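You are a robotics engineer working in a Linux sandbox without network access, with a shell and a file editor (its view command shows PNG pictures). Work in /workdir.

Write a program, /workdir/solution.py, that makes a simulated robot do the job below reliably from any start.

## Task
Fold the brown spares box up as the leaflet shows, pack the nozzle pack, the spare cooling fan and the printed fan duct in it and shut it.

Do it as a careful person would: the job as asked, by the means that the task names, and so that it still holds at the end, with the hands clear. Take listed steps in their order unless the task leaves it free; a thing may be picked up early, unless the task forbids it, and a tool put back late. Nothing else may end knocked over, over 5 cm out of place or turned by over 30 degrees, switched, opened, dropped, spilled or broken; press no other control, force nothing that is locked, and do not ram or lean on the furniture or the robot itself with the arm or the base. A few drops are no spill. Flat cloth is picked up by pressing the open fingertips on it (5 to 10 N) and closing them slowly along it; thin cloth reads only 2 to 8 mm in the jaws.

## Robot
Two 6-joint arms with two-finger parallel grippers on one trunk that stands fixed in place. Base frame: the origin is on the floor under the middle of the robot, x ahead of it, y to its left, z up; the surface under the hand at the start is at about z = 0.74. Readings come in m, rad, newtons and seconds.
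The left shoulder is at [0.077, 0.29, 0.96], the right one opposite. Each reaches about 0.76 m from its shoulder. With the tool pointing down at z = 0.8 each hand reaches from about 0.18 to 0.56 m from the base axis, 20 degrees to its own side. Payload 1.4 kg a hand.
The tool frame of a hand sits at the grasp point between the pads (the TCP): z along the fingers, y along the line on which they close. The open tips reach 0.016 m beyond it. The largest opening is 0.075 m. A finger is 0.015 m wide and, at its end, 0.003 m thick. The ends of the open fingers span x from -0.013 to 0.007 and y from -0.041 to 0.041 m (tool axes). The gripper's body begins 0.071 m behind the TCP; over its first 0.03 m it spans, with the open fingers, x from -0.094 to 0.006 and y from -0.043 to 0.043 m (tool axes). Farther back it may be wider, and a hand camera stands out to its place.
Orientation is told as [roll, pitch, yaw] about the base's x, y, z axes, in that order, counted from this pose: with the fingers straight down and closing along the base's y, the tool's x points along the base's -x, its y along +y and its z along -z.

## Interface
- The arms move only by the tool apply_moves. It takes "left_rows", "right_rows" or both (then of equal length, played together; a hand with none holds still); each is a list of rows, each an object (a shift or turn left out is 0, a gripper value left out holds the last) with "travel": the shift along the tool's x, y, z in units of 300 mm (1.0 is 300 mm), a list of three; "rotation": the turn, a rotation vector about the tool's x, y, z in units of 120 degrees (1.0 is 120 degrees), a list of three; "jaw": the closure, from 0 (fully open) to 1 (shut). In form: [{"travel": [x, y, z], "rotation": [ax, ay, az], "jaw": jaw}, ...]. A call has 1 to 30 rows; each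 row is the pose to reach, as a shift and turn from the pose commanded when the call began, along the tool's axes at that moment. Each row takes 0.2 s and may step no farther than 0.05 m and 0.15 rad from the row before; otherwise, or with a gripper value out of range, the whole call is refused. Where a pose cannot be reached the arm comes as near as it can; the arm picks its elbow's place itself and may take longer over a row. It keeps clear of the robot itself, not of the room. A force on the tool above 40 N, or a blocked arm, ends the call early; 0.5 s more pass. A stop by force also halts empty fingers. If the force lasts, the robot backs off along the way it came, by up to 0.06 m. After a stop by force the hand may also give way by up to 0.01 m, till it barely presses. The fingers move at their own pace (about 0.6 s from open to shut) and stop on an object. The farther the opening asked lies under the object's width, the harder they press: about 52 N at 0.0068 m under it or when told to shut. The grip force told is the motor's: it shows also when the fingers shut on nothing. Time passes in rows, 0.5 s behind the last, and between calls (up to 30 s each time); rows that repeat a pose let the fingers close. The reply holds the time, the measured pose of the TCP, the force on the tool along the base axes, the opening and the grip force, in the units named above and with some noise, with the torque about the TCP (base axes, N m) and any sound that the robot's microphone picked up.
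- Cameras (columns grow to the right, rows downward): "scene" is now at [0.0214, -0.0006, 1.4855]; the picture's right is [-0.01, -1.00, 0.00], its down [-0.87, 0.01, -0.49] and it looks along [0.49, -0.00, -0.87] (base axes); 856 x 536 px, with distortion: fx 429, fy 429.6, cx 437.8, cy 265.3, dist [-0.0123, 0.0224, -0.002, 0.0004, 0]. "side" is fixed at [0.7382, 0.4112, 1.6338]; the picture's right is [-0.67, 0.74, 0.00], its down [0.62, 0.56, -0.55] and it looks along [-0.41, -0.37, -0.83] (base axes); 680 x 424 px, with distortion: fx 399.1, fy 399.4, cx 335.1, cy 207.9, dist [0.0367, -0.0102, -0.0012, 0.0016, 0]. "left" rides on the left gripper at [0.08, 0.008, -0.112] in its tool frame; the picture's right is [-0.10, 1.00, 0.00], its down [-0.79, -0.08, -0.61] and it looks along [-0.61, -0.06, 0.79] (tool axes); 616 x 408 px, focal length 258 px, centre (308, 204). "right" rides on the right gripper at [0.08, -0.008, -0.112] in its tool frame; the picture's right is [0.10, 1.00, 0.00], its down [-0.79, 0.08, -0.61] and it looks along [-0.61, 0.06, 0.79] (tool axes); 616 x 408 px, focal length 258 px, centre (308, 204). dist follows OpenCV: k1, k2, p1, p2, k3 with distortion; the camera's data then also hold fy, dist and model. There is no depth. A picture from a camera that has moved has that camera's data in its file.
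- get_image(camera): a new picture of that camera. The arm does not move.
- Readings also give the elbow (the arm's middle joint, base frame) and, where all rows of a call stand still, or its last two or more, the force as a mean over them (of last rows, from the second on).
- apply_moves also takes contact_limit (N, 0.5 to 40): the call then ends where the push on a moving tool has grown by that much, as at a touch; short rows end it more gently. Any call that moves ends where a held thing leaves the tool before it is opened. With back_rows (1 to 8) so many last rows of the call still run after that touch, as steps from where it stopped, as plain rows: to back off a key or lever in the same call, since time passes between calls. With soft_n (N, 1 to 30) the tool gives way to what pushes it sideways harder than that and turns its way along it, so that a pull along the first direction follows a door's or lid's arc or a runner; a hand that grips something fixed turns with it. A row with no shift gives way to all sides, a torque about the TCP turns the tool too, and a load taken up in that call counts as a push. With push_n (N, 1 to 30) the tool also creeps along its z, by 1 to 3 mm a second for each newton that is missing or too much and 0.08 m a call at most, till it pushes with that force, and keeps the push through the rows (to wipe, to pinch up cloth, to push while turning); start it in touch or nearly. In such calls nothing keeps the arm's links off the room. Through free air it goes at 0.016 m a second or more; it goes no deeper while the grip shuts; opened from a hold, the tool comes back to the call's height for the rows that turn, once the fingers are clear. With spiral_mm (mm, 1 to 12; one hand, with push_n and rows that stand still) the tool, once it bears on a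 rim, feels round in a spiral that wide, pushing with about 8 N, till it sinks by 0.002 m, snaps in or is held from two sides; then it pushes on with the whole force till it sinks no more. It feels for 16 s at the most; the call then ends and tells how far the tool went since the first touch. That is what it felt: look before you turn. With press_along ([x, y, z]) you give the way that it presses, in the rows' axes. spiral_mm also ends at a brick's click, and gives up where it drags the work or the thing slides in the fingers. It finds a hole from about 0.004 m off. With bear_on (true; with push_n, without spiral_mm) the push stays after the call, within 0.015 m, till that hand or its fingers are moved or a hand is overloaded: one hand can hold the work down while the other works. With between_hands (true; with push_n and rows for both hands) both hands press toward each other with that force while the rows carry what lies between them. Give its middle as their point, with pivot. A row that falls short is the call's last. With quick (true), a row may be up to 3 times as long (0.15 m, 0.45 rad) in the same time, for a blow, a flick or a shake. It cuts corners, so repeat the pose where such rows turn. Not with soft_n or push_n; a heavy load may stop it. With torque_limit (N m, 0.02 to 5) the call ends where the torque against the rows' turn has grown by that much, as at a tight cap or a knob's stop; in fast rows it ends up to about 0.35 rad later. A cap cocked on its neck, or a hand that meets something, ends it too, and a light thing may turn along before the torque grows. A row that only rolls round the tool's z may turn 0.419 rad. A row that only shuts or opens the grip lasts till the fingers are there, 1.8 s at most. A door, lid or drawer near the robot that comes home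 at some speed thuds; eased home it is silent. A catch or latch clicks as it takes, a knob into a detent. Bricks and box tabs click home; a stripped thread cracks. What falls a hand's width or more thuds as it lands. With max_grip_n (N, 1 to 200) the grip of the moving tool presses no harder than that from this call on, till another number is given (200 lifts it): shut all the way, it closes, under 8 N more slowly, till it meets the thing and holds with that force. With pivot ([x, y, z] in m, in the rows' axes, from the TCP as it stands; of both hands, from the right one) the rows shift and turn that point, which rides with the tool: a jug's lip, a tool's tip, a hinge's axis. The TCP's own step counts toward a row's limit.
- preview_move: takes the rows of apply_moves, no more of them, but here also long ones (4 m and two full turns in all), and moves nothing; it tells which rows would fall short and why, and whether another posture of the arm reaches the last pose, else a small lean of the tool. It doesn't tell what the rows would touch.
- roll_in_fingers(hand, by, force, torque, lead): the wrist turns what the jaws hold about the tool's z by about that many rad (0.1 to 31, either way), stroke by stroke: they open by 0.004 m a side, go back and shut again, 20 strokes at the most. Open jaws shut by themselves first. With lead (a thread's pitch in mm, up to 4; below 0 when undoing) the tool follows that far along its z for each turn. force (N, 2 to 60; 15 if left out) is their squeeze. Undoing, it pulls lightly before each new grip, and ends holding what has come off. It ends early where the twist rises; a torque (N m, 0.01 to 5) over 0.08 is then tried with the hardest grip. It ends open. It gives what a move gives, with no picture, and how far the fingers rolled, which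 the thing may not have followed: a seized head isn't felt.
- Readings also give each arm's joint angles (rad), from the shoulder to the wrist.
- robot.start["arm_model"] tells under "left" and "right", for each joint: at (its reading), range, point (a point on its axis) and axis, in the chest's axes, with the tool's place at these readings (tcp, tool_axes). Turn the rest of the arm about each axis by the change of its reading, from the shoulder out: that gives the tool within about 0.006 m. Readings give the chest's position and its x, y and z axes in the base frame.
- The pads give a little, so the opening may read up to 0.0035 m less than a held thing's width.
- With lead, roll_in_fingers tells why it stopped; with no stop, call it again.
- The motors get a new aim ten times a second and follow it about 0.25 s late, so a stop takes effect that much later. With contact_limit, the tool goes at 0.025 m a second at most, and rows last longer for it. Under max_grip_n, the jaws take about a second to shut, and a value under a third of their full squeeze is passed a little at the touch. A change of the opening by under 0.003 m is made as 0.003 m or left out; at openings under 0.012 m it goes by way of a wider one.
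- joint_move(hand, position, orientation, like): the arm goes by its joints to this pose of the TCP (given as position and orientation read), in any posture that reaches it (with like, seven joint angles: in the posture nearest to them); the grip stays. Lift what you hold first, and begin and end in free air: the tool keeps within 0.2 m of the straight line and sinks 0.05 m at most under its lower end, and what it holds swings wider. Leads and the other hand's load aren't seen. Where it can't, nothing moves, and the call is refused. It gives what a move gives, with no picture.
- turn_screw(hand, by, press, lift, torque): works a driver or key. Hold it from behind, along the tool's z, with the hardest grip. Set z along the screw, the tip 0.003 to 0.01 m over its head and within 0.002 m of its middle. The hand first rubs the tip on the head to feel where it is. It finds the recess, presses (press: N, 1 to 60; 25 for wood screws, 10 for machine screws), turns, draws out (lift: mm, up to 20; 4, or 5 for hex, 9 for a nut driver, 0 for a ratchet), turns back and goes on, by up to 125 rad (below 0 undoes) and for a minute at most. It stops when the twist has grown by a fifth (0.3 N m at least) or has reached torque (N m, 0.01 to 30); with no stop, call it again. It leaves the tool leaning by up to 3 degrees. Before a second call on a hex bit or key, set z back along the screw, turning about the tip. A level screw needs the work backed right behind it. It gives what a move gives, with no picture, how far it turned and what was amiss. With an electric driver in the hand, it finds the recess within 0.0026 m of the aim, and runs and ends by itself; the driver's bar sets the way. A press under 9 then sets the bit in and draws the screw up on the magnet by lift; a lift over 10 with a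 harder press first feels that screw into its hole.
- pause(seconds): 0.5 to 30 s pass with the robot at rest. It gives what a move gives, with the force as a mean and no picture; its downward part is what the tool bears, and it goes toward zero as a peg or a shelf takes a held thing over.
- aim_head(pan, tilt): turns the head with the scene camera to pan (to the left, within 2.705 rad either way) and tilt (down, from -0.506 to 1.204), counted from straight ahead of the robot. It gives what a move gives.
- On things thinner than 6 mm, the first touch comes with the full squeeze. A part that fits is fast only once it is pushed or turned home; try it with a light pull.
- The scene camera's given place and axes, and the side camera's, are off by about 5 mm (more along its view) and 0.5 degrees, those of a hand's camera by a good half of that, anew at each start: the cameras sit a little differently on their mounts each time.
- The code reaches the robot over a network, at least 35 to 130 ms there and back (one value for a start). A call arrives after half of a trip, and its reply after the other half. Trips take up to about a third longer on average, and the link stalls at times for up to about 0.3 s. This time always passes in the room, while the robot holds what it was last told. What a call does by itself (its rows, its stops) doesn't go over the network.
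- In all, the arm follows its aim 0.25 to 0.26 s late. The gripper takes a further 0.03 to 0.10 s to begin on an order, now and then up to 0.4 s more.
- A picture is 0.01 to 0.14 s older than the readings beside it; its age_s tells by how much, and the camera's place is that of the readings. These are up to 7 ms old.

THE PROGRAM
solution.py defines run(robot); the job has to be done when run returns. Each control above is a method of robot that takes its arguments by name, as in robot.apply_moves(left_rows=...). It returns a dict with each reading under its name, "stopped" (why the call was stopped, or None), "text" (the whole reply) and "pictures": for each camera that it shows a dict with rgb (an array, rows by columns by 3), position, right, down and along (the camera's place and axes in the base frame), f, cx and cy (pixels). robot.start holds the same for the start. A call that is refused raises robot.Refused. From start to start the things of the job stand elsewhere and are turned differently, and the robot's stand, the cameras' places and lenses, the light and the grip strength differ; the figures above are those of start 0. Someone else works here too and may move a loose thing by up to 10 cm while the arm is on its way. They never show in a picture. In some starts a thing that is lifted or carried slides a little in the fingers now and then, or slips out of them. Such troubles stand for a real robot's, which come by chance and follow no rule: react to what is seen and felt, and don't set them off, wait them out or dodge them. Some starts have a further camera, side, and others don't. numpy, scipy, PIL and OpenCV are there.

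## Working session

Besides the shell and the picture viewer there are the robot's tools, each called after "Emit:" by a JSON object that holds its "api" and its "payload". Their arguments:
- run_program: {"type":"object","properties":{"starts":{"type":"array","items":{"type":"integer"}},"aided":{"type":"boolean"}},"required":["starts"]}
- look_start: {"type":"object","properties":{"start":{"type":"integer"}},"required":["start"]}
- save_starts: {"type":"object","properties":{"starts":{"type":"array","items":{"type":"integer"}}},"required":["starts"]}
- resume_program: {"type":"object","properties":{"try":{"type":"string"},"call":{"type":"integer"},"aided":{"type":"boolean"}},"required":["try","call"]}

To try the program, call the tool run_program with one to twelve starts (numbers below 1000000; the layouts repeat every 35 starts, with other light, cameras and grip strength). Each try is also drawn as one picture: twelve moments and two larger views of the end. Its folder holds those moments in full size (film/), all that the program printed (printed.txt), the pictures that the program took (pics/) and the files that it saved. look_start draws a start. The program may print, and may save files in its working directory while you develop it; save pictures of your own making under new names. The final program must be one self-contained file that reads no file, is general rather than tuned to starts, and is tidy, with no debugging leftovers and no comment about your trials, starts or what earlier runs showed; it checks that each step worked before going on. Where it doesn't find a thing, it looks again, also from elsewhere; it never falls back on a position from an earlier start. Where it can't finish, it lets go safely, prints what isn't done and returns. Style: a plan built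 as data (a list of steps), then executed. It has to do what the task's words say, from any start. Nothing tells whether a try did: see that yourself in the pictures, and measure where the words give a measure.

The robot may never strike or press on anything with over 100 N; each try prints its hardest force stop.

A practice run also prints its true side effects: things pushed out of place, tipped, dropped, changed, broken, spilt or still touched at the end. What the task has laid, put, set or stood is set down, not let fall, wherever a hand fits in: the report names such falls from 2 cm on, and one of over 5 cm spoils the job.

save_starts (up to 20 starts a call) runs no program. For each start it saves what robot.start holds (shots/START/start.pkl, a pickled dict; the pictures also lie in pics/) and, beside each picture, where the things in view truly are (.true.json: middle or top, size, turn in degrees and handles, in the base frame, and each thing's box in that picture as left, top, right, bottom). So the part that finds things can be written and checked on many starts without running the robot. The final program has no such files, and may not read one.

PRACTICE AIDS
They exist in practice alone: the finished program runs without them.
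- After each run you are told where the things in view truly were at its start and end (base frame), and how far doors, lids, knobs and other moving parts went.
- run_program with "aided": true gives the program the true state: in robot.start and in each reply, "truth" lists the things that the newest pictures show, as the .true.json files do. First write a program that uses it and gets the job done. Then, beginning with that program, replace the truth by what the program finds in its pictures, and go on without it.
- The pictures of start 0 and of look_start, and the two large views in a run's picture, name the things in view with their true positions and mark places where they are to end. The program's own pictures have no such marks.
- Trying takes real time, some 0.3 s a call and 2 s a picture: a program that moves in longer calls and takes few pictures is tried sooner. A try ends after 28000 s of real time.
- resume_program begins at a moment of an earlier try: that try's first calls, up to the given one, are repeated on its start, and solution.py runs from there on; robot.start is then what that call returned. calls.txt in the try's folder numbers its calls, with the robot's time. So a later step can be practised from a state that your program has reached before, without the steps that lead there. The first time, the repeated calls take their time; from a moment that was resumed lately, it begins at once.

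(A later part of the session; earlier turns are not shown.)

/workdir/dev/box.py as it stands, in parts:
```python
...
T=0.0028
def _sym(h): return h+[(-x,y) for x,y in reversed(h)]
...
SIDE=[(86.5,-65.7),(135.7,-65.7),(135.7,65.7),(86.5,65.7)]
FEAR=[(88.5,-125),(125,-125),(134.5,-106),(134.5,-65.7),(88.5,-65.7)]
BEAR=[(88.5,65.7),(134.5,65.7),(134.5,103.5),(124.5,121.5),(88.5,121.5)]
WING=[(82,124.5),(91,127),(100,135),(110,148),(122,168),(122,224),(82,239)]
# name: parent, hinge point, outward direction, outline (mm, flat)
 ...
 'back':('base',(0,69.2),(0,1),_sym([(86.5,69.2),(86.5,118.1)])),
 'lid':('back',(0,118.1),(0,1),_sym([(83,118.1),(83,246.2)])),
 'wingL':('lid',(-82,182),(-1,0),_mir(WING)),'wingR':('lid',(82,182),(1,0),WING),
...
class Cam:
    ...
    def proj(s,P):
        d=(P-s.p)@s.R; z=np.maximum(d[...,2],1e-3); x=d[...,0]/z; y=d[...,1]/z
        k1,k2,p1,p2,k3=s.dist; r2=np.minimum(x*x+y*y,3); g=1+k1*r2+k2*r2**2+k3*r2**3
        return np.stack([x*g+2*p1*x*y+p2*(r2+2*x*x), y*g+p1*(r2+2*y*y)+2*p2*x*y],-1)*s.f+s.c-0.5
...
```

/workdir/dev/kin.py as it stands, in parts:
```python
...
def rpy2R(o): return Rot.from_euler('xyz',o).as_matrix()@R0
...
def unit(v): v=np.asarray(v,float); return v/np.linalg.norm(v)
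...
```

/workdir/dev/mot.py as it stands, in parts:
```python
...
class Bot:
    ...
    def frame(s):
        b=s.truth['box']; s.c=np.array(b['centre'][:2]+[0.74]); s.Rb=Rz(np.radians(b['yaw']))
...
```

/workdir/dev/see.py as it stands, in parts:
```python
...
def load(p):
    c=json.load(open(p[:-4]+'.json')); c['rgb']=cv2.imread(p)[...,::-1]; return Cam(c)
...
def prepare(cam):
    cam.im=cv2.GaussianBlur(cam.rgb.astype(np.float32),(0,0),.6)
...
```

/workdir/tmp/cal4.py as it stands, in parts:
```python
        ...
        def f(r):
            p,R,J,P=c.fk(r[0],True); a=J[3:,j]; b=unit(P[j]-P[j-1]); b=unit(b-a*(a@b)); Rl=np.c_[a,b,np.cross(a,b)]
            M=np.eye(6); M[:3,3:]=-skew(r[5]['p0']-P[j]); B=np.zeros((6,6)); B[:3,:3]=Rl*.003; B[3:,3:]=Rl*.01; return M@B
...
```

```bash
cd /workdir; python3 - <<'EOF'
s=open('dev/box.py').read()
s=s.replace("FEAR=[(88.5,-125),(125,-125),(134.5,-106),(134.5,-65.7),(88.5,-65.7)]","FEAR=[(90,-125),(124.2,-125),(134,-105.7),(134,-65.7),(90,-65.7)]")
s=s.replace("BEAR=[(88.5,65.7),(134.5,65.7),(134.5,103.5),(124.5,121.5),(88.5,121.5)]","BEAR=[(90,65.7),(134,65.7),(134,103.3),(123.7,122),(90,122)]")
s=s.replace("WING=[(82,124.5),(91,127),(100,135),(110,148),(122,168),(122,224),(82,239)]","WING=[(82,124.5),(91,127),(100.4,134.6),(110.8,147.6),(122.5,168),(122.5,224),(82,239)]")
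s=s.replace("_sym([(83,118.1),(83,246.2)])","_sym([(82.4,118.1),(82.4,246.2)])")
open('dev/box.py','w').write(s)
EOF
python3 tmp/cal3.py runs/020_start30 | awk '{s+=$4} END {print s/NR}'; python3 tmp/cal4.py runs/020_start30 | grep "'compl'\]"
cat > tmp/fing.py <<'EOF'
import sys,pickle,json; sys.path.insert(0,'dev')
from see import *
np.set_printoptions(suppress=True,linewidth=200,precision=2)
acc={}
for s in range(35):
    st=pickle.load(open(f'shots/{s}/start.pkl','rb'))
    for h in('left','right'):
        c=st['pictures'][h]; cam=Cam(c); p=np.array(st[h+'_position']); R=rpy2R(st[h+'_orientation'])
        if s<3: print(h,R.T@(cam.p-p)*1e3,cam.f,cam.c,cam.rgb.shape,cam.dist,st[h+'_finger_gap'],(R.T@cam.R)[:,2])
        acc.setdefault(h,[]).append((R.T@(cam.p-p)*1e3,cam.f[0],cam.rgb.shape[1]))
for h in acc: print(h,np.mean([a[0] for a in acc[h]],0),np.std([a[0] for a in acc[h]],0),[round(a[1]) for a in acc[h]],{a[2] for a in acc[h]})
print({tuple(x['size']) for s in range(35) for x in json.load(open(f'shots/{s}/pics/000_scene.true.json')) if 'size' in x})
EOF
python3 tmp/fing.py
```

```text
0.163864
left ['lash', 'compl'] chi 0.63 tip rms [0.67 0.91 0.71] rot [0.17 0.28 0.16]
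right ['lash', 'compl'] chi 0.55 tip rms [0.56 0.69 0.62] rot [0.36 0.14 0.08]
left [  79.26    7.78 -111.72] [258.4 258.4] [308. 204.] (408, 616, 3) [0. 0. 0. 0. 0.] 0.075 [-0.61 -0.06  0.79]
right [  79.64   -8.17 -110.21] [258.4 258.4] [308. 204.] (408, 616, 3) [0. 0. 0. 0. 0.] 0.075 [-0.61  0.06  0.79]
left [  79.39    8.03 -111.83] [258.4 258.4] [308. 204.] (408, 616, 3) [0. 0. 0. 0. 0.] 0.075 [-0.61 -0.06  0.79]
right [  80.13   -8.52 -110.82] [258.4 258.4] [308. 204.] (408, 616, 3) [0. 0. 0. 0. 0.] 0.075 [-0.61  0.06  0.79]
left [  79.04    7.8  -112.05] [258.4 258.4] [308. 204.] (408, 616, 3) [0. 0. 0. 0. 0.] 0.075 [-0.61 -0.06  0.79]
right [  80.17   -8.11 -110.46] [258.4 258.4] [308. 204.] (408, 616, 3) [0. 0. 0. 0. 0.] 0.075 [-0.61  0.06  0.79]
left [  79.22    7.85 -111.98] [0.14 0.16 0.18] [258, 258, 258, 258, 258, 258, 258, 258, 258, 258, 258, 258, 258, 258, 258, 258, 258, 258, 258, 258, 258, 258, 258, 258, 258, 258, 258, 258, 258, 258, 258, 258, 258, 258, 258] {616}
right [  80.07   -8.15 -110.53] [0.18 0.18 0.19] [258, 258, 258, 258, 258, 258, 258, 258, 258, 258, 258, 258, 258, 258, 258, 258, 258, 258, 258, 258, 258, 258, 258, 258, 258, 258, 258, 258, 258, 258, 258, 258, 258, 258, 258] {616}
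set()
```

```bash
cd /workdir; cat > tmp/fing.py <<'EOF'
import sys,pickle,json; sys.path.insert(0,'dev')
from see import *
np.set_printoptions(suppress=True,linewidth=200,precision=2)
LINE=np.array([(7,7.,-8),(7,3,15),(7,0,16),(-5,0,16),(-15,0,6)])/1e3
def fingers(cam,p,R,g,LINE):
    X=[];D=[];ID=[]
    for s in(-1,1):
        L=(LINE+[0,g/2,0])*[1,s,1]
        for j,(a,b) in enumerate(zip(L,L[1:])):
            for u in ([.5] if j==1 else np.linspace(.2,.85,5)): X.append(a+(b-a)*u); D.append(unit(b-a)*s); ID.append(j)
    X=np.array(X)@R.T+p; D=np.array(D)@R.T; x=np.zeros(3); grey=cam.im.sum(-1)
    for rad in(10,6,3,2):
        Y=X+x; out=np.cross(Y-cam.p,D); out/=np.linalg.norm(out,axis=1)[:,None]
        uv=cam.proj(Y); tn=cam.proj(Y+D*.001)-uv; n=np.stack([tn[:,1],-tn[:,0]],1); n/=np.linalg.norm(n,axis=1)[:,None]
        sc=((cam.proj(Y+out*.001)-uv)*n).sum(1)*1e3; n*=np.sign(sc)[:,None]; G=out*abs(sc)[:,None]
        ts=np.arange(-rad-1,rad+2.); q=uv[:,None]+n[:,None]*ts[:,None]; v=mc(grey,[q[...,1],q[...,0]],order=1); d=v[:,2:]-v[:,:-2]
        k=np.clip((d/(v[:,:-2]+30)).argmax(1),1,d.shape[1]-2); i=np.arange(len(k)); 
        k=np.clip(k+(d[i,k+1]>d[i,k]),1,d.shape[1]-2); a,b,c=d[i,k-1],d[i,k],d[i,k+1]
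        o=ts[1:-1][k]+np.clip(.5*(a-c)/np.minimum(a-2*b+c,-1e-6),-1,1); dx=np.zeros(3)
        for it in range(6):
            w=(b>25)*np.where(np.array(ID)==1,4,1)/(1+((o-G@dx)/max(.5,rad/4))**2); dx=np.linalg.solve(G.T*w@G+np.eye(3)/.004**2,G.T*w@o-x/.004**2)
        x+=dx
    return x,np.where(b>25,o-G@dx,np.nan),cam.proj(X+x)
if __name__=='__main__':
  acc={'left':[],'right':[]}; ims=[]
  for s in range(35):
    st=pickle.load(open(f'shots/{s}/start.pkl','rb'))
    for h in('left','right'):
        cam=Cam(st['pictures'][h]); prepare(cam); p=np.array(st[h+'_position']); R=rpy2R(st[h+'_orientation'])
        x,e,uv=fingers(cam,p,R,.075,LINE); acc[h].append(np.r_[R.T@x*1e3,e])
        if s<4:
            im=cv2.resize(cam.rgb[...,::-1],None,fx=4,fy=4,interpolation=cv2.INTER_CUBIC); im=(255*(im/255.)**.6).astype(np.uint8)
            for u in uv: cv2.circle(im,tuple(((u+.5)*4-.5).round().astype(int).tolist()),2,(0,0,255),-1)
            ims.append(im[580:880,820:1680])
  for h in acc: print(h,np.nanmedian(acc[h],0),'\n',np.nanstd(acc[h],0))
  cv2.imwrite('tmp/a.png',np.vstack([np.hstack(ims[i:i+2]) for i in(0,2,4)]))
EOF
python3 tmp/fing.py
```

```text
left [-1.42  0.57 -2.15 -0.41 -0.41 -0.43 -0.4  -0.44  0.18  0.01  0.03  0.05  0.05 -0.01 -0.39 -0.48 -0.52 -0.58 -0.67 -0.47 -0.44 -0.49 -0.45 -0.6   0.26 -0.04 -0.01 -0.01  0.03 -0.01 -0.31 -0.32 -0.45
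 -0.42 -0.58] 
 [2.4  1.91 2.3  0.32 0.3  0.27 0.25 0.21 0.29 0.12 0.12 0.1  0.09 0.12 0.16 0.18 0.19 0.28 0.25 0.23 0.23 0.19 0.2  0.21 0.3  0.12 0.11 0.09 0.1  0.09 0.11 0.15 0.16 0.17 0.18]
right [-0.53 -0.75 -0.84 -0.12 -0.18 -0.24 -0.22 -0.34  0.21 -0.1   0.04  0.04  0.02 -0.05 -0.2  -0.39 -0.34 -0.41 -0.5  -0.44 -0.47 -0.54 -0.46 -0.56  0.18  0.07  0.06  0.02  0.03  0.   -0.37 -0.43 -0.53
 -0.63 -0.72] 
 [2.68 2.05 2.93 0.36 0.34 0.34 0.31 0.3  0.47 0.34 0.1  0.11 0.07 0.11 0.33 0.47 0.55 0.25 0.36 0.29 0.29 0.27 0.27 0.26 0.32 0.12 0.12 0.14 0.22 0.35 0.19 0.2  0.19 0.19 0.21]
```

View /workdir/tmp/a.png

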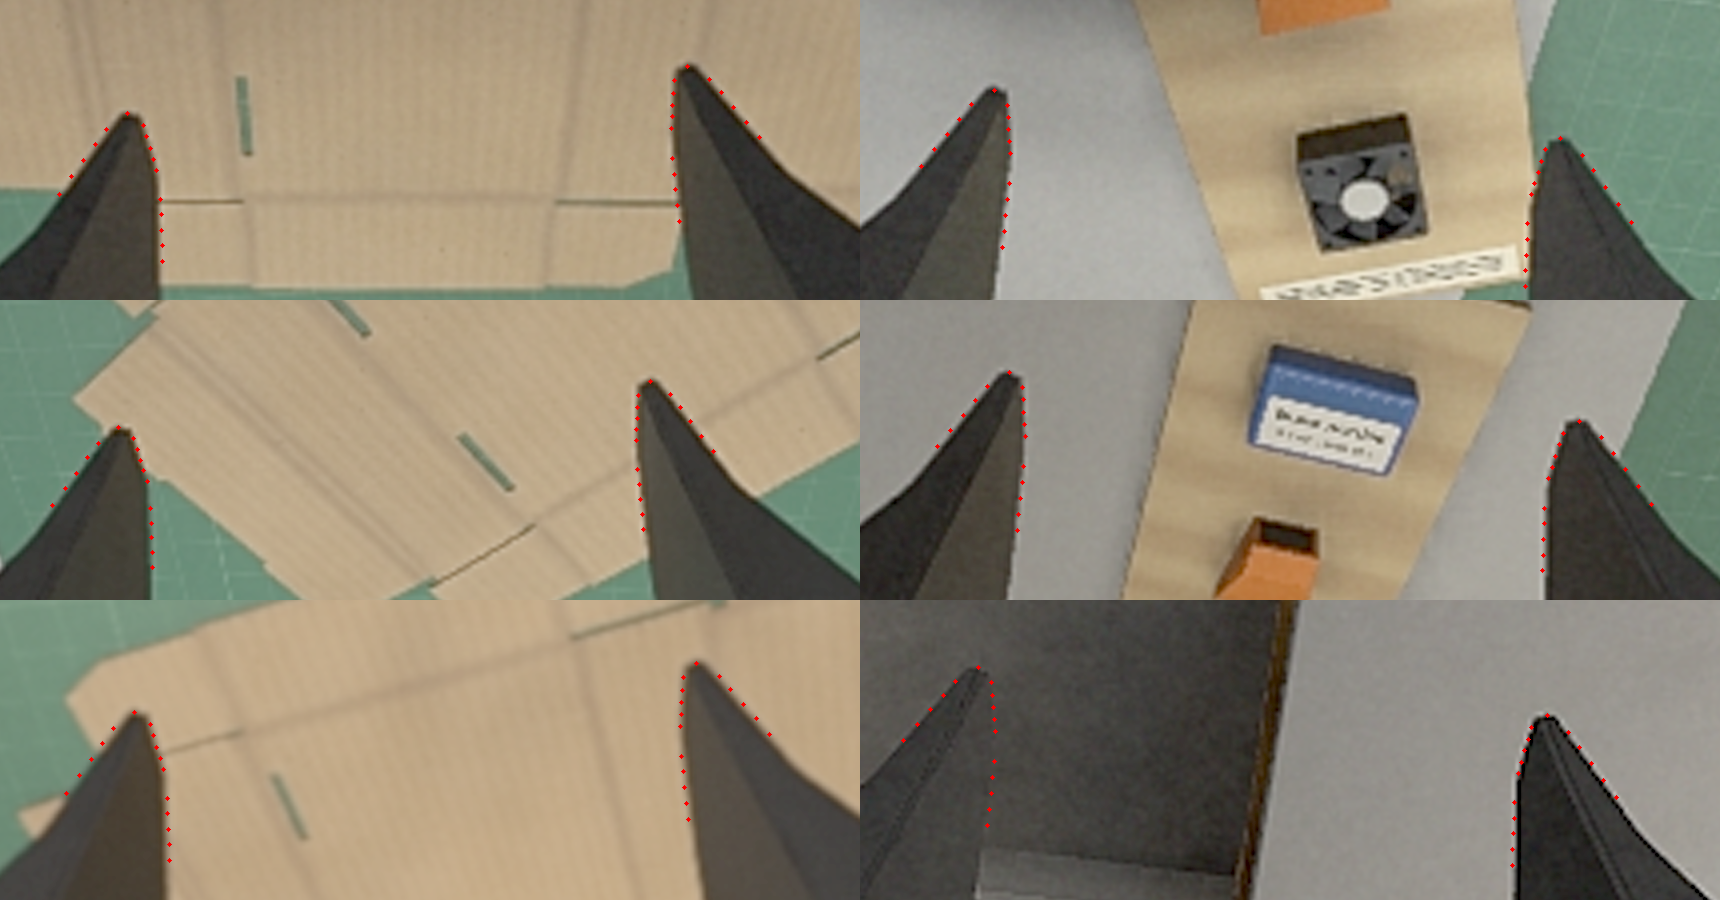

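```bash
cd /workdir
mkdir -p src exp; cat > src/00_head.py <<'EOF'
"""Fold the spares box as its leaflet shows, pack the three spares in it and shut it."""
import cv2
import numpy as np
from scipy.spatial.transform import Rotation

HANDS = ("left", "right")
TABLE = 0.74
X, Y, Z = np.eye(3)


class Setback(Exception):
    """A step did not work out; the message says what is amiss."""


# ---------------------------------------------------------------- geometry

def sin(degrees):
    return np.sin(np.radians(degrees))


def cos(degrees):
    return np.cos(np.radians(degrees))


def norm(v):
    return np.linalg.norm(v, axis=-1)


def unit(v):
    v = np.asarray(v, float)
    return v / np.maximum(norm(v), 1e-12)[..., None]


def skew(a):
    return np.array([[0, -a[2], a[1]], [a[2], 0, -a[0]], [-a[1], a[0], 0.0]])


def turn(vector):
    """Rotation matrix of a rotation vector (rad)."""
    angle = np.sqrt(np.dot(vector, vector))
    if angle < 1e-9:
        return np.eye(3)
    k = skew(np.asarray(vector) / angle)
    return np.eye(3) + np.sin(angle) * k + (1 - np.cos(angle)) * k @ k


def about(axis, degrees):
    return turn(np.asarray(axis, float) * np.radians(degrees))


def rotvec(R):
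    v = np.array([R[2, 1] - R[1, 2], R[0, 2] - R[2, 0], R[1, 0] - R[0, 1]]) / 2
    s, c = np.sqrt(v @ v), (R[0, 0] + R[1, 1] + R[2, 2] - 1) / 2
    if c < -0.99:
        return Rotation.from_matrix(R).as_rotvec()
    return v * (np.arctan2(s, c) / s if s > 1e-9 else 1.0)


def squared_up(columns):
    u, _, v = np.linalg.svd(np.array(columns, float).T)
    return u @ v


def read_pose(reply, hand):
    turned = Rotation.from_euler("xyz", reply[hand + "_orientation"]).as_matrix()
    return np.array(reply[hand + "_position"], float), turned @ np.diag([-1.0, 1.0, -1.0])


EOF
cat > src/10_box.py <<'EOF'
# ---------------------------------------------------------------- the box's cutting pattern
# Box frame: origin in the middle of the bottom, x along its length, y toward the lid, z up.

CARD = 0.0028


def mirrored(points):
    return [(-x, y) for x, y in reversed(points)]


def whole(half):
    return half + mirrored(half)


SIDE = [(86.5, -65.7), (135.7, -65.7), (135.7, 65.7), (86.5, 65.7)]
FRONT_EAR = [(90, -125), (124.2, -125), (134, -105.7), (134, -65.7), (90, -65.7)]
BACK_EAR = [(90, 65.7), (134, 65.7), (134, 103.3), (123.7, 122), (90, 122)]
WING = [(82, 124.5), (91, 127), (100.4, 134.6), (110.8, 147.6), (122.5, 168), (122.5, 224), (82, 239)]

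# name: panel it hangs on, middle of its crease, direction away from the crease, outline (mm, lying flat)
PANELS = {
    "base": (None, (0, 0), (0, 0), whole([(86.5, -69.1), (86.5, 69.2)])),
    "sideL": ("base", (-86.5, 0), (-1, 0), mirrored(SIDE)),
    "sideR": ("base", (86.5, 0), (1, 0), SIDE),
    "fearL": ("sideL", (-112, -65.7), (0, -1), mirrored(FRONT_EAR)),
    "fearR": ("sideR", (112, -65.7), (0, -1), FRONT_EAR),
    "bearL": ("sideL", (-112, 65.7), (0, 1), mirrored(BACK_EAR)),
    "bearR": ("sideR", (112, 65.7), (0, 1), BACK_EAR),
    "front": ("base", (0, -69.1), (0, -1), whole([(86.5, -118), (86.5, -69.1)])),
    "top": ("front", (0, -118), (0, -1), whole([(84, -124.7), (84, -118)])),
    "inner": ("top", (0, -124.7), (0, -1), whole([(81, -171.5), (84, -124.7)])),
    "back": ("base", (0, 69.2), (0, 1), whole([(86.5, 69.2), (86.5, 118.1)])),
    "lid": ("back", (0, 118.1), (0, 1), whole([(82.4, 118.1), (82.4, 246.2)])),
    "wingL": ("lid", (-82, 182), (-1, 0), mirrored(WING)),
    "wingR": ("lid", (82, 182), (1, 0), WING),
    "flap": ("lid", (0, 246.2), (0, 1), whole([(77, 246.2), (65.5, 286)])),
}
NAMES = list(PANELS)
INDEX = {name: i for i, name in enumerate(NAMES)}
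PARENT = [INDEX.get(p[0], -1) for p in PANELS.values()]
PIVOT = np.array([(*p[1], 0) for p in PANELS.values()]) / 1000
AWAY = np.array([(*p[2], 0) for p in PANELS.values()], float)
AXIS = np.cross(AWAY, Z)
OUTLINE = [np.array(p[3]) / 1000 for p in PANELS.values()]


def carried():
    """carried()[i, j]: folding crease i moves panel j."""
    table = np.eye(len(NAMES), dtype=bool)
    for j in range(1, len(NAMES)):
        table[:, j] |= table[:, PARENT[j]]
    return table


def half_planes(outline):
    along = np.roll(outline, -1, 0) - outline
    normals = unit(np.stack([along[:, 1], -along[:, 0]], 1))
    return normals, (normals * outline).sum(1)


CARRIES = carried()
BOUNDS = [half_planes(o) for o in OUTLINE]


def edge_samples(step=0.004):
    """Points along all panel edges: panel number, place, outward normal."""
    rows = []
    for i, outline in enumerate(OUTLINE):
        for a, b, normal in zip(outline, np.roll(outline, -1, 0), BOUNDS[i][0]):
            count = max(1, int(norm(b - a) / step))
            for share in (np.arange(count) + 0.5) / count:
                p = a + (b - a) * share
                on_tab = NAMES[i] == "inner" and p[1] < -0.171 and 0.032 < abs(p[0]) < 0.065
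                rows.append((i, *(p + normal * 0.0025 * on_tab), 0, *normal, 0))
    rows = np.array(rows)
    return rows[:, 0].astype(int), rows[:, 1:4], rows[:, 4:7]


EDGE_PANEL, EDGE_POINT, EDGE_NORMAL = edge_samples()


class Box:
    """The box at one pose with one set of crease angles (rad)."""

    def __init__(self, p, R, angles):
        self.p, self.R, self.angles = np.array(p, float), R, np.array(angles, float)
        turns, shifts = [R], [self.p]
        for i in range(1, len(NAMES)):
            fold = turn(AXIS[i] * angles[i])
            turns.append(turns[PARENT[i]] @ fold)
            shifts.append(turns[PARENT[i]] @ (PIVOT[i] - fold @ PIVOT[i]) + shifts[PARENT[i]])
        self.turns, self.shifts = np.array(turns), np.array(shifts)

    def __getitem__(self, name):
        return np.degrees(self.angles[INDEX[name]])

    @property
    def yaw(self):
        return np.degrees(np.arctan2(self.R[1, 0], self.R[0, 0]))

    def folded(self, **degrees):
        angles = self.angles.copy()
        for name, angle in degrees.items():
            angles[INDEX[name]] = np.radians(angle)
        return Box(self.p, self.R, angles)

    def at(self, *mm, on="base"):
        """Where a point of the flat pattern (mm) now is."""
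        return self.turns[INDEX[on]] @ np.array(mm) / 1000 + self.shifts[INDEX[on]]

    def cast(self, eye, points, skip=None):
        """First panel on the rays from eye through points, and how far along (1 is at the point)."""
        nearest, panel = np.full(len(points), np.inf), np.full(len(points), -1)
        for i, (normals, limits) in enumerate(BOUNDS):
            origin, rays = (eye - self.shifts[i]) @ self.turns[i], (points - eye) @ self.turns[i]
            share = (np.sign(origin[2]) * CARD / 2 - origin[2]) / np.where(abs(rays[:, 2]) < 1e-9, 1e-9, rays[:, 2])
            hit = (share > 0) & (share < nearest)
            hit &= ((origin[:2] + share[:, None] * rays[:, :2]) @ normals.T < limits).all(1)
            if skip is not None:
                hit &= skip != i
            nearest[hit], panel[hit] = share[hit], i
        return panel, nearest

    def distance(self, points, skip=()):
        """Distance of each point from the card."""
        least = np.full(points.shape[:-1], np.inf)
        for i, (normals, limits) in enumerate(BOUNDS):
            if NAMES[i] not in skip:
                local = (points - self.shifts[i]) @ self.turns[i]
                beside = norm(np.maximum(local[..., :2] @ normals.T - limits, 0))
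                least = np.minimum(least, np.hypot(beside, np.maximum(abs(local[..., 2]) - CARD / 2, 0)))
        return least


EOF
cat > src/20_arm.py <<'EOF'
# ---------------------------------------------------------------- arms

JOINTS = [0, 1, 3, 4, 5, 6]                       # of the seven told, the third is fixed
SERVO = np.array([80, 80, 80, 10, 10, 10.0])      # N m per rad
REACH = 0.016                                     # fingertips beyond the TCP
OPEN = 0.075

# What is estimated of an arm, with its spread at the outset.
ERRORS = {
    "zero": np.radians([1.5, 1.5, 1.5, 2, 2, 2]),                 # joint zeros
    "foot": np.array([0.007, 0.007, 0.005, 0.01, 0.01, 0.01]),    # place of the arm's foot
    "mount": np.array([0.003, 0.003, 0.003, 0.006, 0.006, 0.006]),  # hand camera
    "flex": np.array([1e-6, 0.0007, 0.0015, 0.004, 0.006, 1e-6]),   # rad per N m between motor and link
    "play": np.array([0.002, 0.0015, 0.0015, 0.003, 0.004, 0.004]),  # the rest, valid near one posture
}
USUAL_FLEX = np.array([0.001, 0.001, 0.0012, 0.012, 0.012, 0.012])
BACKLASH = np.array([0.003, 0, 0, 0, 0.001, 0.0005])


class Arm:
    """Kinematics of one arm, as read and as it truly is."""

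    def __init__(self, hand, start):
        model, chest = start["arm_model"][hand], np.array(start["chest position"], float)
        self.hand = hand
        self.rest = np.array(model["at"])[JOINTS]
        self.limits = np.array(model["range"])[JOINTS].T
        self.points = np.array(model["point"])[JOINTS] + chest
        self.axes = unit(np.array(model["axis"])[JOINTS])
        self.tcp, self.tool = np.array(model["tcp"]) + chest, squared_up(model["tool_axes"])
        self.skews = np.array([skew(a) for a in self.axes])
        self.errors = {name: np.zeros(6) for name in ERRORS}
        p, R = read_pose(start, hand)
        camera = Camera(start["pictures"][hand])
        self.eye, self.eye_axes = R.T @ (camera.p - p), R.T @ camera.R
        self.read(start)
        self.aim_here()
        self.gap_aim = self.gap

    def read(self, reply):
        self.q = np.array(reply[self.hand + "_joint angles"])[JOINTS]
        self.told = read_pose(reply, self.hand)
        self.gap = reply[self.hand + "_finger_gap"]
        self.grip = reply[self.hand + "_grip_force"]
        self.force = np.array(reply[self.hand + "_contact_force"])

    def aim_here(self):
        self.aim, self.aim_pose = self.q.copy(), self.told

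    def chain(self, q):
        """TCP, tool axes, joint points and joint axes by the model alone."""
        d = (q - self.rest)[:, None, None]
        steps = np.eye(3) + np.sin(d) * self.skews + (1 - np.cos(d)) * self.skews @ self.skews
        R, t, points, axes = np.eye(3), np.zeros(3), np.empty((6, 3)), np.empty((6, 3))
        for i in range(6):
            points[i], axes[i] = R @ self.points[i] + t, R @ self.axes[i]
            R = R @ steps[i]
            t = points[i] - R @ self.points[i]
        return R @ self.tcp + t, R @ self.tool, points, axes

    @staticmethod
    def jacobian(point, points, axes):
        r = point - points
        sweep = axes[:, [1, 2, 0]] * r[:, [2, 0, 1]] - axes[:, [2, 0, 1]] * r[:, [1, 2, 0]]
        return np.vstack([sweep.T, axes.T])

    def weight(self, q):
        """Torque of the arm's own weight on each joint."""
        _, R, at, axes = self.chain(q)
        places = np.array([at[0], (at[1] + at[2]) / 2, (at[2] + at[3]) / 2, (at[3] + at[4]) / 2, at[5],
                           at[5] + 0.04 * R[:, 2]])
        weights = 9.81 * np.array([0, 1.47, 0.98, 0.47, 0.4, 0.6])
        borne = np.cumsum(weights[::-1])[::-1, None]
        lever = np.cumsum((places * weights[:, None])[::-1], 0)[::-1] - borne * at
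        return axes[:, 1] * lever[:, 0] - axes[:, 0] * lever[:, 1]

    def load(self, q, aim):
        return self.weight(q) - SERVO * (aim - q)

    def slip(self, q, aim):
        """How far the links stand from their motors."""
        e = self.errors
        slack = BACKLASH * np.tanh((aim - q) / 0.002)
        return e["zero"] + e["play"] + (USUAL_FLEX + e["flex"]) * self.load(q, aim) - slack

    def true_chain(self, q, aim=None):
        p, R, points, axes = self.chain(q + self.slip(q, q if aim is None else aim))
        foot, tilt = self.points[0], turn(self.errors["foot"][3:])
        shift = foot + self.errors["foot"][:3]
        return tilt @ (p - foot) + shift, tilt @ R, (points - foot) @ tilt.T + shift, axes @ tilt.T

    def pose(self):
        return self.true_chain(self.q, self.aim)[:2]

    def solve(self, p, R, q, margin=0.03):
        """Readings at which the tool truly has this pose, and what is left to go (m)."""
        foot, tilt = self.points[0], turn(self.errors["foot"][3:])
        p, R = tilt.T @ (p - foot - self.errors["foot"][:3]) + foot, tilt.T @ R
        for _ in range(2):
            slip, last = self.slip(q, q), np.inf
            for _ in range(30):
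                here, axes_here, points, axes = self.chain(q + slip)
                error = np.r_[p - here, 0.2 * rotvec(R @ axes_here.T)]
                left = norm(error)
                if left < 5e-5 or abs(last - left) < 1e-5:
                    break
                J = self.jacobian(here, points, axes) * np.array([1, 1, 1, 0.2, 0.2, 0.2])[:, None]
                step = np.linalg.solve(J.T @ J + 5e-5 * np.eye(6), J.T @ error)
                step *= min(1, 0.4 / abs(step).max())
                q, last = np.clip(q + step, self.limits[0] + margin, self.limits[1] - margin), left
            if left > 0.01:
                break
        return q, left

    def straining(self, q, point, force, torque):
        """How far beyond q to aim so that the tool exerts this force at point, and this torque."""
        _, _, points, axes = self.true_chain(q)
        return self.jacobian(point, points, axes).T @ np.r_[force, torque] * (1 / SERVO + USUAL_FLEX)


EOF
cat > src/30_vision.py <<'EOF'
# ---------------------------------------------------------------- pictures

class Camera:
    def __init__(self, picture):
        self.p = np.array(picture["position"], float)
        self.R = squared_up([picture["right"], picture["down"], picture["along"]])
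        self.told = self.p, self.R
        self.f = np.array([picture["f"], picture.get("fy", picture["f"])])
        self.centre = np.array([picture["cx"], picture["cy"]]) - 0.5
        self.dist = np.array(picture.get("dist", np.zeros(5)), float)
        self.image = cv2.GaussianBlur(np.asarray(picture["rgb"], np.float32), (0, 0), 0.6)
        self.size = np.array(self.image.shape[1::-1])

    def project(self, points):
        local = (points - self.p) @ self.R
        depth = np.maximum(local[..., 2], 1e-3)
        x, y = local[..., 0] / depth, local[..., 1] / depth
        k1, k2, p1, p2, k3 = self.dist
        r2 = np.minimum(x * x + y * y, 3)
        swell = 1 + k1 * r2 + k2 * r2 ** 2 + k3 * r2 ** 3
        return np.stack([x * swell + 2 * p1 * x * y + p2 * (r2 + 2 * x * x),
                         y * swell + p1 * (r2 + 2 * y * y) + 2 * p2 * x * y], -1) * self.f + self.centre

    def sees(self, points, border=4):
        uv = self.project(points)
        ahead = (points - self.p) @ self.R[:, 2] > np.maximum(0.03, 0.45 * norm(points - self.p))
        return ahead & (uv > border).all(-1) & (uv < self.size - 1 - border).all(-1)

    def rays(self, uv):
        matrix = np.array([[self.f[0], 0, self.centre[0]], [0, self.f[1], self.centre[1]], [0, 0, 1]])
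        flat = cv2.undistortPoints(np.array(uv, float).reshape(-1, 1, 2), matrix, self.dist).reshape(-1, 2)
        return np.c_[flat, np.ones(len(flat))] @ self.R.T

    def colours(self, uv):
        uv = uv.astype(np.float32)
        return cv2.remap(self.image, uv[..., 0], uv[..., 1], cv2.INTER_LINEAR, borderMode=cv2.BORDER_REPLICATE)

    def across(self, points, along, out):
        """For edge points: pixel, outward normal in the picture, and pixels outward per metre moved."""
        uv = self.project(points)
        tangent = self.project(points + along * 0.001) - uv
        normal = unit(np.stack([tangent[:, 1], -tangent[:, 0]], 1))
        scale = ((self.project(points + out * 0.001) - uv) * normal).sum(1)[:, None] * 1000
        return uv, normal * np.sign(scale), out * abs(scale)

    def profiles(self, uv, normal, reach):
        steps = np.arange(-reach, reach + 1.0)
        return steps, self.colours(uv[:, None] + normal[:, None] * steps[:, None])


def warmth(rgb):
    """About 0.26 on card, 0 on grey things and below that on the mat, in light and shade alike."""
    return (2 * rgb[..., 0] - rgb[..., 1] - rgb[..., 2]) / (rgb.sum(-1) + 20)


def best_peaks(steps, slope, score, radius, least):
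    """Offset of the best peak of slope in each profile; nan where there is none."""
    peak = np.pad((slope[:, 1:-1] >= slope[:, :-2]) & (slope[:, 1:-1] > slope[:, 2:]), ((0, 0), (1, 1)))
    score = score * peak * (abs(steps) <= radius[:, None])
    k = (score * np.exp(-0.5 * (steps / radius[:, None]) ** 2)).argmax(1).clip(1, len(steps) - 2)
    i = np.arange(len(k))
    before, top, after = slope[i, k - 1], slope[i, k], slope[i, k + 1]
    fine = np.clip(0.5 * (before - after) / np.minimum(before - 2 * top + after, -1e-6), -1, 1)
    return np.where(score[i, k] > least, steps[k] + fine, np.nan)


class Edges:
    """The box's edges that a camera should see."""

    def __init__(self, camera, box, hidden=None):
        turns, shifts = box.turns[EDGE_PANEL], box.shifts[EDGE_PANEL]
        eye = np.einsum("nij,ni->nj", turns, camera.p - shifts)
        face = np.sign(eye[:, 2]) * np.where(((eye - EDGE_POINT) * EDGE_NORMAL).sum(1) > 0, -1, 1)
        points = np.einsum("nij,nj->ni", turns, EDGE_POINT + face[:, None] * Z * CARD / 2) + shifts
        normals = np.einsum("nij,nj->ni", turns, EDGE_NORMAL)
        along = np.cross(turns[:, :, 2], normals)
        out = np.cross(unit(points - camera.p), along)
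        k = np.flatnonzero(camera.sees(points) & (norm(out) > 0.3))
        if hidden is not None:
            k = k[~hidden(camera.p, points[k])]
        points, along, out, distance = points[k], along[k], unit(out[k]), norm(points[k] - camera.p)
        outward = 0.004 * normals[k] + face[k, None] * turns[k, :, 2] * CARD / 2
        out *= np.sign((outward * out).sum(1))[:, None]
        pixel = out * (distance / camera.f[0])[:, None]
        _, near = box.cast(camera.p, points - 1.5 * pixel, EDGE_PANEL[k])
        behind, beyond = box.cast(camera.p, points + 3 * pixel)
        level = abs((box.turns[behind, :, 2] * turns[k, :, 2]).sum(1)) > 0.9
        keep = (np.minimum(near, beyond) > 1 - 0.003 / distance) & ~(level & (abs(beyond - 1) * distance < 0.012))
        self.camera, self.panel, self.on_card = camera, EDGE_PANEL[k[keep]], behind[keep] >= 0
        self.points = points[keep]
        self.uv, self.normal, self.pull = camera.across(points[keep], along[keep], out[keep])

    def strengths(self, reach):
        steps, rgb = self.camera.profiles(self.uv, self.normal, reach + 4)
        light, warm = rgb.sum(-1), warmth(rgb)
        inside, outside = (warm[:, :-6] + warm[:, 1:-5]) / 2, (warm[:, 6:] + warm[:, 5:-1]) / 2
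        tint = 2 * rgb[..., 0] - rgb[..., 1] - rgb[..., 2]
        fade, shade = tint[:, 2:-4] - tint[:, 4:-2], abs(light[:, 2:-4] - light[:, 4:-2])
        finger = (light[:, 6:] < 0.45 * light[:, :-6]) & (outside > -0.05)
        card = (inside > 0.13) & (inside < 0.42)
        against_room = np.where(card & (outside < 0.09) & ~finger, fade / (light[:, :-6] + 60), 0)
        against_card = np.where(card & (outside > 0.13), shade / (light[:, :-6] + light[:, 6:] + 60), 0)
        on_card = self.on_card[:, None]
        return steps[3:-3], np.where(on_card, shade, fade), np.where(on_card, against_card, against_room)

    def offsets(self, radius):
        """How many pixels farther out each edge is found; nan where it is not."""
        return best_peaks(*self.strengths(int(radius.max())), radius, 0.025)


FINGER_LINE = np.array([(7, 6.6, -8), (7, 2.7, 15), (6.6, 0, 15.7), (-5, 0, 16), (-14, 0, 6)]) / 1000


def finger_edges(gap):
    """Points and directions along the outline of both fingertips, in the tool frame."""
    points, along = [], []
    for side in (-1, 1):
        line = (FINGER_LINE + Y * gap / 2) * [1, side, 1]
        for j, (a, b) in enumerate(zip(line, line[1:])):
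            for share in [0.5] * 4 if j == 1 else np.linspace(0.2, 0.85, 5):
                points.append(a + (b - a) * share)
                along.append(unit(b - a) * side)
    return np.array(points), np.array(along)


EOF
cat > src/40_belief.py <<'EOF'
# ---------------------------------------------------------------- what is known of box, arms and cameras

def layout():
    sizes = [("box", 6), ("creases", len(NAMES)), ("scene", 6)]
    sizes += [((hand, name), 6) for hand in HANDS for name in ERRORS]
    ends = np.cumsum([size for _, size in sizes])
    return {key: slice(end - size, end) for (key, size), end in zip(sizes, ends)}, ends[-1]


SLOT, STATES = layout()


class Belief:
    """A Kalman filter over the box's pose and creases and the errors of arms and cameras."""

    def __init__(self, arms):
        self.arms = arms
        self.box = Box([0.4, 0, TABLE + CARD / 2], np.eye(3), np.zeros(len(NAMES)))
        self.scene = np.zeros(6)
        self.P = np.eye(STATES) * 1e-12
        self.doubt(SLOT["scene"], [0.005, 0.005, 0.007, 0.009, 0.009, 0.009])
        for hand in HANDS:
            for name, spread in ERRORS.items():
                self.doubt(SLOT[hand, name], spread)
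        self.seen_at = {hand: arms[hand].q.copy() for hand in HANDS}

    def doubt(self, slot, spread):
        """Forget these states but for the given spread."""
        self.P[slot, :] = self.P[:, slot] = 0
        self.P[slot, slot] = np.diag(np.square(spread) + 1e-12)

    def place(self, x, y, yaw, shift=0.008, twist=2.0):
        """The box lies on the table about here."""
        self.box = Box([x, y, TABLE + CARD / 2], about(Z, yaw), self.box.angles)
        self.doubt(SLOT["box"], [shift, shift, 0.0003, 0.002, 0.002, np.radians(twist)])

    def loosen(self, shift, twist):
        """The box may have slid this far (m, degrees)."""
        self.P[SLOT["box"], SLOT["box"]] += np.diag([shift, shift, 0, 0, 0, np.radians(twist)]) ** 2

    def expect(self, spread, **degrees):
        self.box = self.box.folded(**degrees)
        for name in degrees:
            i = SLOT["creases"].start + INDEX[name]
            self.doubt(slice(i, i + 1), [np.radians(spread)])

    def spread(self, name):
        i = SLOT["creases"].start + INDEX[name]
        return np.degrees(np.sqrt(self.P[i, i]))

    def snapshot(self):
        return self.box, self.scene, {hand: dict(arm.errors) for hand, arm in self.arms.items()}

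    def shift_from(self, snapshot, dx):
        box, scene, errors = snapshot
        move = dx[SLOT["box"]]
        self.box = Box(box.p + move[:3], turn(move[3:]) @ box.R, box.angles + dx[SLOT["creases"]])
        self.scene = scene + dx[SLOT["scene"]]
        for hand, arm in self.arms.items():
            arm.errors = {name: errors[hand][name] + dx[SLOT[hand, name]] for name in ERRORS}

    def fade_play(self, hand):
        """What a picture told of an arm's play holds only near that posture."""
        arm, slot = self.arms[hand], SLOT[hand, "play"]
        kept = 0.9 * np.exp(-norm(arm.q - self.seen_at[hand]) / 0.3)
        self.P[slot, :] *= kept
        self.P[:, slot] *= kept
        self.P[slot, slot] += np.diag(ERRORS["play"] ** 2) * (1 - kept ** 2)
        arm.errors["play"] = arm.errors["play"] * kept
        self.seen_at[hand] = arm.q.copy()

    def set_camera(self, camera, name):
        """Put the camera where it truly is; return how it moves with each state."""
        J = np.zeros((6, STATES))
        if name not in HANDS:
            camera.p, camera.R = camera.told[0] + self.scene[:3], turn(self.scene[3:]) @ camera.told[1]
            J[:, SLOT["scene"]] = np.eye(6)
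            return J
        arm = self.arms[name]
        p, R, points, axes = arm.true_chain(arm.q, arm.aim)
        mount = arm.errors["mount"]
        camera.p, camera.R = p + R @ (arm.eye + mount[:3]), R @ turn(mount[3:]) @ arm.eye_axes
        joints = arm.jacobian(camera.p, points, axes)
        J[:, SLOT[name, "zero"]] = J[:, SLOT[name, "play"]] = joints
        J[:, SLOT[name, "flex"]] = joints * arm.load(arm.q, arm.aim)
        J[:, SLOT[name, "mount"]] = np.kron(np.eye(2), R)
        J[:, SLOT[name, "foot"]] = np.block([[np.eye(3), -skew(camera.p - points[0])], [np.zeros((3, 3)), np.eye(3)]])
        return J

    def box_rows(self, edges, camera_moves):
        """Pixels that each edge point moves outward per unit of each state."""
        box, pull, points = self.box, edges.pull, edges.points
        H = -np.c_[pull, np.cross(points - edges.camera.p, pull)] @ camera_moves
        H[:, SLOT["box"]] += np.c_[pull, np.cross(points - box.p, pull)]
        for i in range(1, len(NAMES)):
            pivot, axis = box.turns[i] @ PIVOT[i] + box.shifts[i], box.turns[i] @ AXIS[i]
            H[:, SLOT["creases"].start + i] = np.cross(points - pivot, pull) @ axis * CARRIES[i, edges.panel]
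        return H

    def refine(self, measure, radii):
        """Fit the states to what measure(radius, P) finds, searching ever more narrowly."""
        start, dx, P = self.snapshot(), np.zeros(STATES), self.P
        prior = np.linalg.inv(self.P)
        for radius in radii:
            H, offsets, noise, searched = measure(radius, self.P)
            found = np.isfinite(offsets)
            H, offsets, noise, step = H[found], offsets[found], noise[found], np.zeros(STATES)
            for _ in range(5):
                weight = 1 / (1 + ((offsets - H @ step) / np.maximum(0.7, searched[found] / 4)) ** 2) / noise ** 2
                P = np.linalg.inv(H.T * weight @ H + prior)
                step = P @ (H.T * weight @ offsets - prior @ dx)
            dx = dx + step
            self.shift_from(start, dx)
        self.P = (P + P.T) / 2

    def see_box(self, camera, name, hidden=None):
        """Take in a picture; return the box's edges and which of them are where they should be."""
        def measure(radius, P):
            camera_moves = self.set_camera(camera, name)
            edges = Edges(camera, self.box, hidden)
            if len(edges.uv) == 0:
                return np.zeros((0, STATES)), np.zeros(0), np.zeros(0), np.zeros(0)
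            H = self.box_rows(edges, camera_moves)
            searched = np.clip(2.5 * np.sqrt((H @ P * H).sum(1)), 3, radius)
            return H, edges.offsets(searched), np.where(edges.on_card, 2.0, 1.0), searched

        self.refine(measure, (40, 28, 20, 14, 9, 6, 4, 3, 3) if name in HANDS else (12, 9, 6, 4, 3, 3))
        self.set_camera(camera, name)
        edges = Edges(camera, self.box, hidden)
        return edges, abs(edges.offsets(np.full(len(edges.uv), 3))) < 1.5 if len(edges.uv) else np.zeros(0, bool)

    def see_fingers(self, camera, hand):
        """The open fingertips show how the hand's camera sits on its mount."""
        arm = self.arms[hand]
        tips, along = finger_edges(arm.gap)

        def measure(radius, _):
            self.set_camera(camera, hand)
            p, R = arm.pose()
            points = tips @ R.T + p
            uv, normal, pull = camera.across(points, along @ R.T, unit(np.cross(points - camera.p, along @ R.T)))
            steps, rgb = camera.profiles(uv, normal, radius + 2)
            light, searched = rgb.sum(-1), np.full(len(uv), radius)
            slope = light[:, 2:] - light[:, :-2]
            H = np.zeros((len(uv), STATES))
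            H[:, SLOT[hand, "mount"]] = -np.c_[pull @ R, np.cross(points - camera.p, pull) @ R]
            offsets = best_peaks(steps[1:-1], slope, slope / (light[:, :-2] + 60), searched, 0.2)
            return H, offsets, np.full(len(uv), 0.8), searched

        self.refine(measure, (14, 9, 5, 3, 3))


EOF
cat > src/50_rig.py <<'EOF'
# ---------------------------------------------------------------- moving

class Pose:
    """A pose of the tool, told by a point of it: where the fingertips are, or one of them."""

    def __init__(self, tip, R, gap=OPEN, finger=0, force=(0, 0, 0), torque=(0, 0, 0), point=None):
        self.R, self.gap, self.tip = R, gap, np.array(tip, float)
        self.point = np.array((0.001, finger * gap / 2, REACH) if point is None else point, float)
        self.force, self.torque = np.array(force, float), np.array(torque, float)

    @property
    def p(self):
        return self.tip - self.R @ self.point

    def changed(self, shift=(0, 0, 0), **changes):
        other = Pose(self.tip + shift, self.R, self.gap, 0, self.force, self.torque, self.point)
        vars(other).update({key: np.array(value, float) for key, value in changes.items()})
        return other

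    def toward(self, other, share):
        def blend(a, b):
            return a + (b - a) * share
        return Pose(blend(self.tip, other.tip), self.R @ turn(rotvec(self.R.T @ other.R) * share),
                    blend(self.gap, other.gap), 0, blend(self.force, other.force),
                    blend(self.torque, other.torque), blend(self.point, other.point))


def tool_axes(fingers, camera=None, closing=None):
    """Tool axes from the fingers' direction and roughly where the camera sits or the jaws close."""
    z = unit(fingers)
    y = unit(np.cross(z, camera)) if closing is None else unit(closing - z * (z @ closing))
    return np.column_stack([np.cross(y, z), y, z])


class Rig:
    """The robot, moved by joint paths and by true poses."""

    def __init__(self, robot):
        self.robot = robot
        self.arms = {hand: Arm(hand, robot.start) for hand in HANDS}
        self.belief = Belief(self.arms)
        self.goal = {hand: self.here(hand) for hand in HANDS}

    @property
    def box(self):
        return self.belief.box

    def here(self, hand, point=(0.001, 0, REACH)):
        arm = self.arms[hand]
        p, R = arm.pose()
        return Pose(p + R @ point, R, arm.gap_aim, point=point)

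    def take(self, reply):
        for arm in self.arms.values():
            arm.read(reply)
        return reply

    def play(self, paths, **options):
        """Run through joint paths {hand: [(readings, gap), ...]}, a row for each entry."""
        count = max(len(path) for path in paths.values())
        paths = {hand: path + path[-1:] * (count - len(path)) for hand, path in paths.items()}
        for first in range(0, count, 30):
            rows = {}
            for hand, path in paths.items():
                arm, part = self.arms[hand], path[first:first + 30]
                origin, axes = arm.aim_pose
                poses = [arm.chain(q)[:2] for q, _ in part]
                rows[hand + "_rows"] = [{"travel": (axes.T @ (p - origin) / 0.3).tolist(),
                                         "rotation": (rotvec(axes.T @ R) / np.radians(120)).tolist(),
                                         "jaw": float(np.clip(1 - gap / OPEN, 0, 1))}
                                        for (p, R), (_, gap) in zip(poses, part)]
                arm.aim, arm.aim_pose, arm.gap_aim = part[-1][0], poses[-1], part[-1][1]
            reply = self.take(self.robot.apply_moves(**rows, **options))
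            if reply["stopped"] or "short by" in reply["text"]:
                for hand in paths:
                    self.arms[hand].aim_here()
                    self.goal[hand] = self.here(hand)
                raise Setback("a move ended early: " + (reply["stopped"] or "out of reach"))

    def paced(self, hand, path):
        """The path with rows put in wherever a step would be too long."""
        arm, out = self.arms[hand], []
        last, last_pose = arm.aim, arm.aim_pose
        for q, gap in path:
            p, R = arm.chain(q)[:2]
            count = int(max(norm(p - last_pose[0]) / 0.04, norm(rotvec(last_pose[1].T @ R)) / 0.12,
                            abs(q - last).max() / 0.14)) + 1
            out += [(last + (q - last) * k / count, gap) for k in range(1, count + 1)]
            last, last_pose = q, (p, R)
        return out

    def joint_path(self, hand, poses):
        arm, path = self.arms[hand], []
        q = arm.q
        for pose in poses:
            q, short = arm.solve(pose.p, pose.R, q)
            if short > 0.004:
                raise Setback(f"the {hand} arm does not reach")
            aim = q + arm.straining(q, pose.tip, pose.force, pose.torque)
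            path.append((np.clip(aim, arm.limits[0] + 0.01, arm.limits[1] - 0.01), pose.gap))
        return path

    def follow(self, step=0.008, **routes):
        """Take each hand through its poses in straight lines, by about step (m) a row."""
        routes = {hand: [self.goal[hand]] + (r if isinstance(r, list) else [r]) for hand, r in routes.items()}
        legs = max(len(r) for r in routes.values())
        routes = {hand: r + r[-1:] * (legs - len(r)) for hand, r in routes.items()}
        dense = {hand: [] for hand in routes}
        for k in range(legs - 1):
            count = int(max(max(norm(a.p - b.p), 0.06 * norm(rotvec(a.R.T @ b.R)), abs(a.gap - b.gap) / 2,
                                norm(a.force - b.force) * step / 4) / step
                            for a, b in (r[k:k + 2] for r in routes.values()))) + 1
            for hand, r in routes.items():
                dense[hand] += [r[k].toward(r[k + 1], (j + 1) / count) for j in range(count)]
        paths = {hand: self.paced(hand, self.joint_path(hand, poses)) for hand, poses in dense.items()}
        self.goal.update({hand: r[-1] for hand, r in routes.items()})
        self.play(paths)

    def swing(self, hand, postures, gap):
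        """Go by the joints through these postures."""
        path, last = [], self.arms[hand].aim
        for q in postures:
            count = int(abs(q - last).max() / 0.1) + 1
            path += [(last + (q - last) * k / count, gap) for k in range(1, count + 1)]
            last = q
        self.play({hand: self.paced(hand, path)})
        self.goal[hand] = self.here(hand)

    def picture(self, name):
        camera = Camera(self.robot.get_image(camera=name)["pictures"][name])
        if name in HANDS:
            arm = self.arms[name]
            R = camera.R @ arm.eye_axes.T
            p, _, points, axes = arm.chain(arm.q)
            crept = np.r_[camera.p - R @ arm.eye - arm.told[0], rotvec(R @ arm.told[1].T)]
            arm.q = arm.q + np.linalg.lstsq(arm.jacobian(p, points, axes), crept, rcond=0.02)[0]
            arm.told = camera.p - R @ arm.eye, R
            self.belief.fade_play(name)
        self.belief.set_camera(camera, name)
        return camera


EOF
cat > build.sh <<'EOF'
#!/bin/bash
# build.sh [exp file]: solution.py = src/* (+ dev harness + experiment)
cd /workdir; if [ -n "$1" ]; then cat $(ls src/*.py | grep -v 99_) exp/_dev.py "$1" > solution.py; else cat src/*.py > solution.py; fi
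python3 -m py_compile solution.py
EOF
chmod +x build.sh; python3 -c "
import pickle; s=pickle.load(open('/workdir/shots/0/start.pkl','rb')); print(list(s))"
```

```text
['stopped', 'text', 't', 'left_position', 'left_orientation', 'left_contact_force', 'left_ft_torque', 'left_finger_gap', 'left_grip_force', 'left_joint angles', 'left_elbow', 'right_position', 'right_orientation', 'right_contact_force', 'right_ft_torque', 'right_finger_gap', 'right_grip_force', 'right_joint angles', 'right_elbow', 'chest position', 'chest axes', 'head pan, tilt', 'pictures', 'arm_model']
```

```bash
cd /workdir; cat > tmp/plane.py <<'EOF'
import sys,pickle,json; sys.path.insert(0,'dev')
from see import *
st=pickle.load(open('shots/0/start.pkl','rb')); h='left'
cam=Cam(st['pictures'][h]); p=np.array(st[h+'_position']); R=rpy2R(st[h+'_orientation'])
# rectify on plane x=6.5mm: columns y -80..80, rows z -110..25
ys=np.arange(-80,80,.2); zs=np.arange(25,-100,-.2); Yg,Zg=np.meshgrid(ys,zs)
uv=cam.proj(np.stack([0*Yg+6.5,Yg,Zg],-1)/1e3@R.T+p).astype(np.float32)
im=cv2.remap(cam.rgb[...,::-1].copy(),uv[...,0],uv[...,1],cv2.INTER_CUBIC); im=(255*(im/255.)**.45).astype(np.uint8)
for y in range(-80,80,10): cv2.line(im,((y+80)*5,0),((y+80)*5,8),(0,0,255)); cv2.putText(im,str(y),((y+80)*5,20),0,.4,(0,0,255))
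for z in range(20,-100,-10): cv2.putText(im,str(z),(0,(25-z)*5),0,.4,(0,0,255)); cv2.line(im,(0,(25-z)*5),(800,(25-z)*5),(0,0,160))
cv2.imwrite('tmp/b.png',im)
EOF
python3 tmp/plane.py; python3 dev/mont.py runs/015_start0/pics/062_side.png -c 1 -s 4 --crop 250 100 460 260 -o tmp/c.png; python3 -c "
import cv2,numpy as np
a=cv2.imread('/workdir/tmp/b.png');b=cv2.imread('/workdir/tmp/c.png');b=(255*(b/255.)**.55).astype(np.uint8);b=cv2.resize(b,(int(b.shape[1]*a.shape[0]/b.shape[0]),a.shape[0]));cv2.imwrite('/workdir/tmp/a.png',np.hstack([a,b]))"
```

```text
(no output)
```

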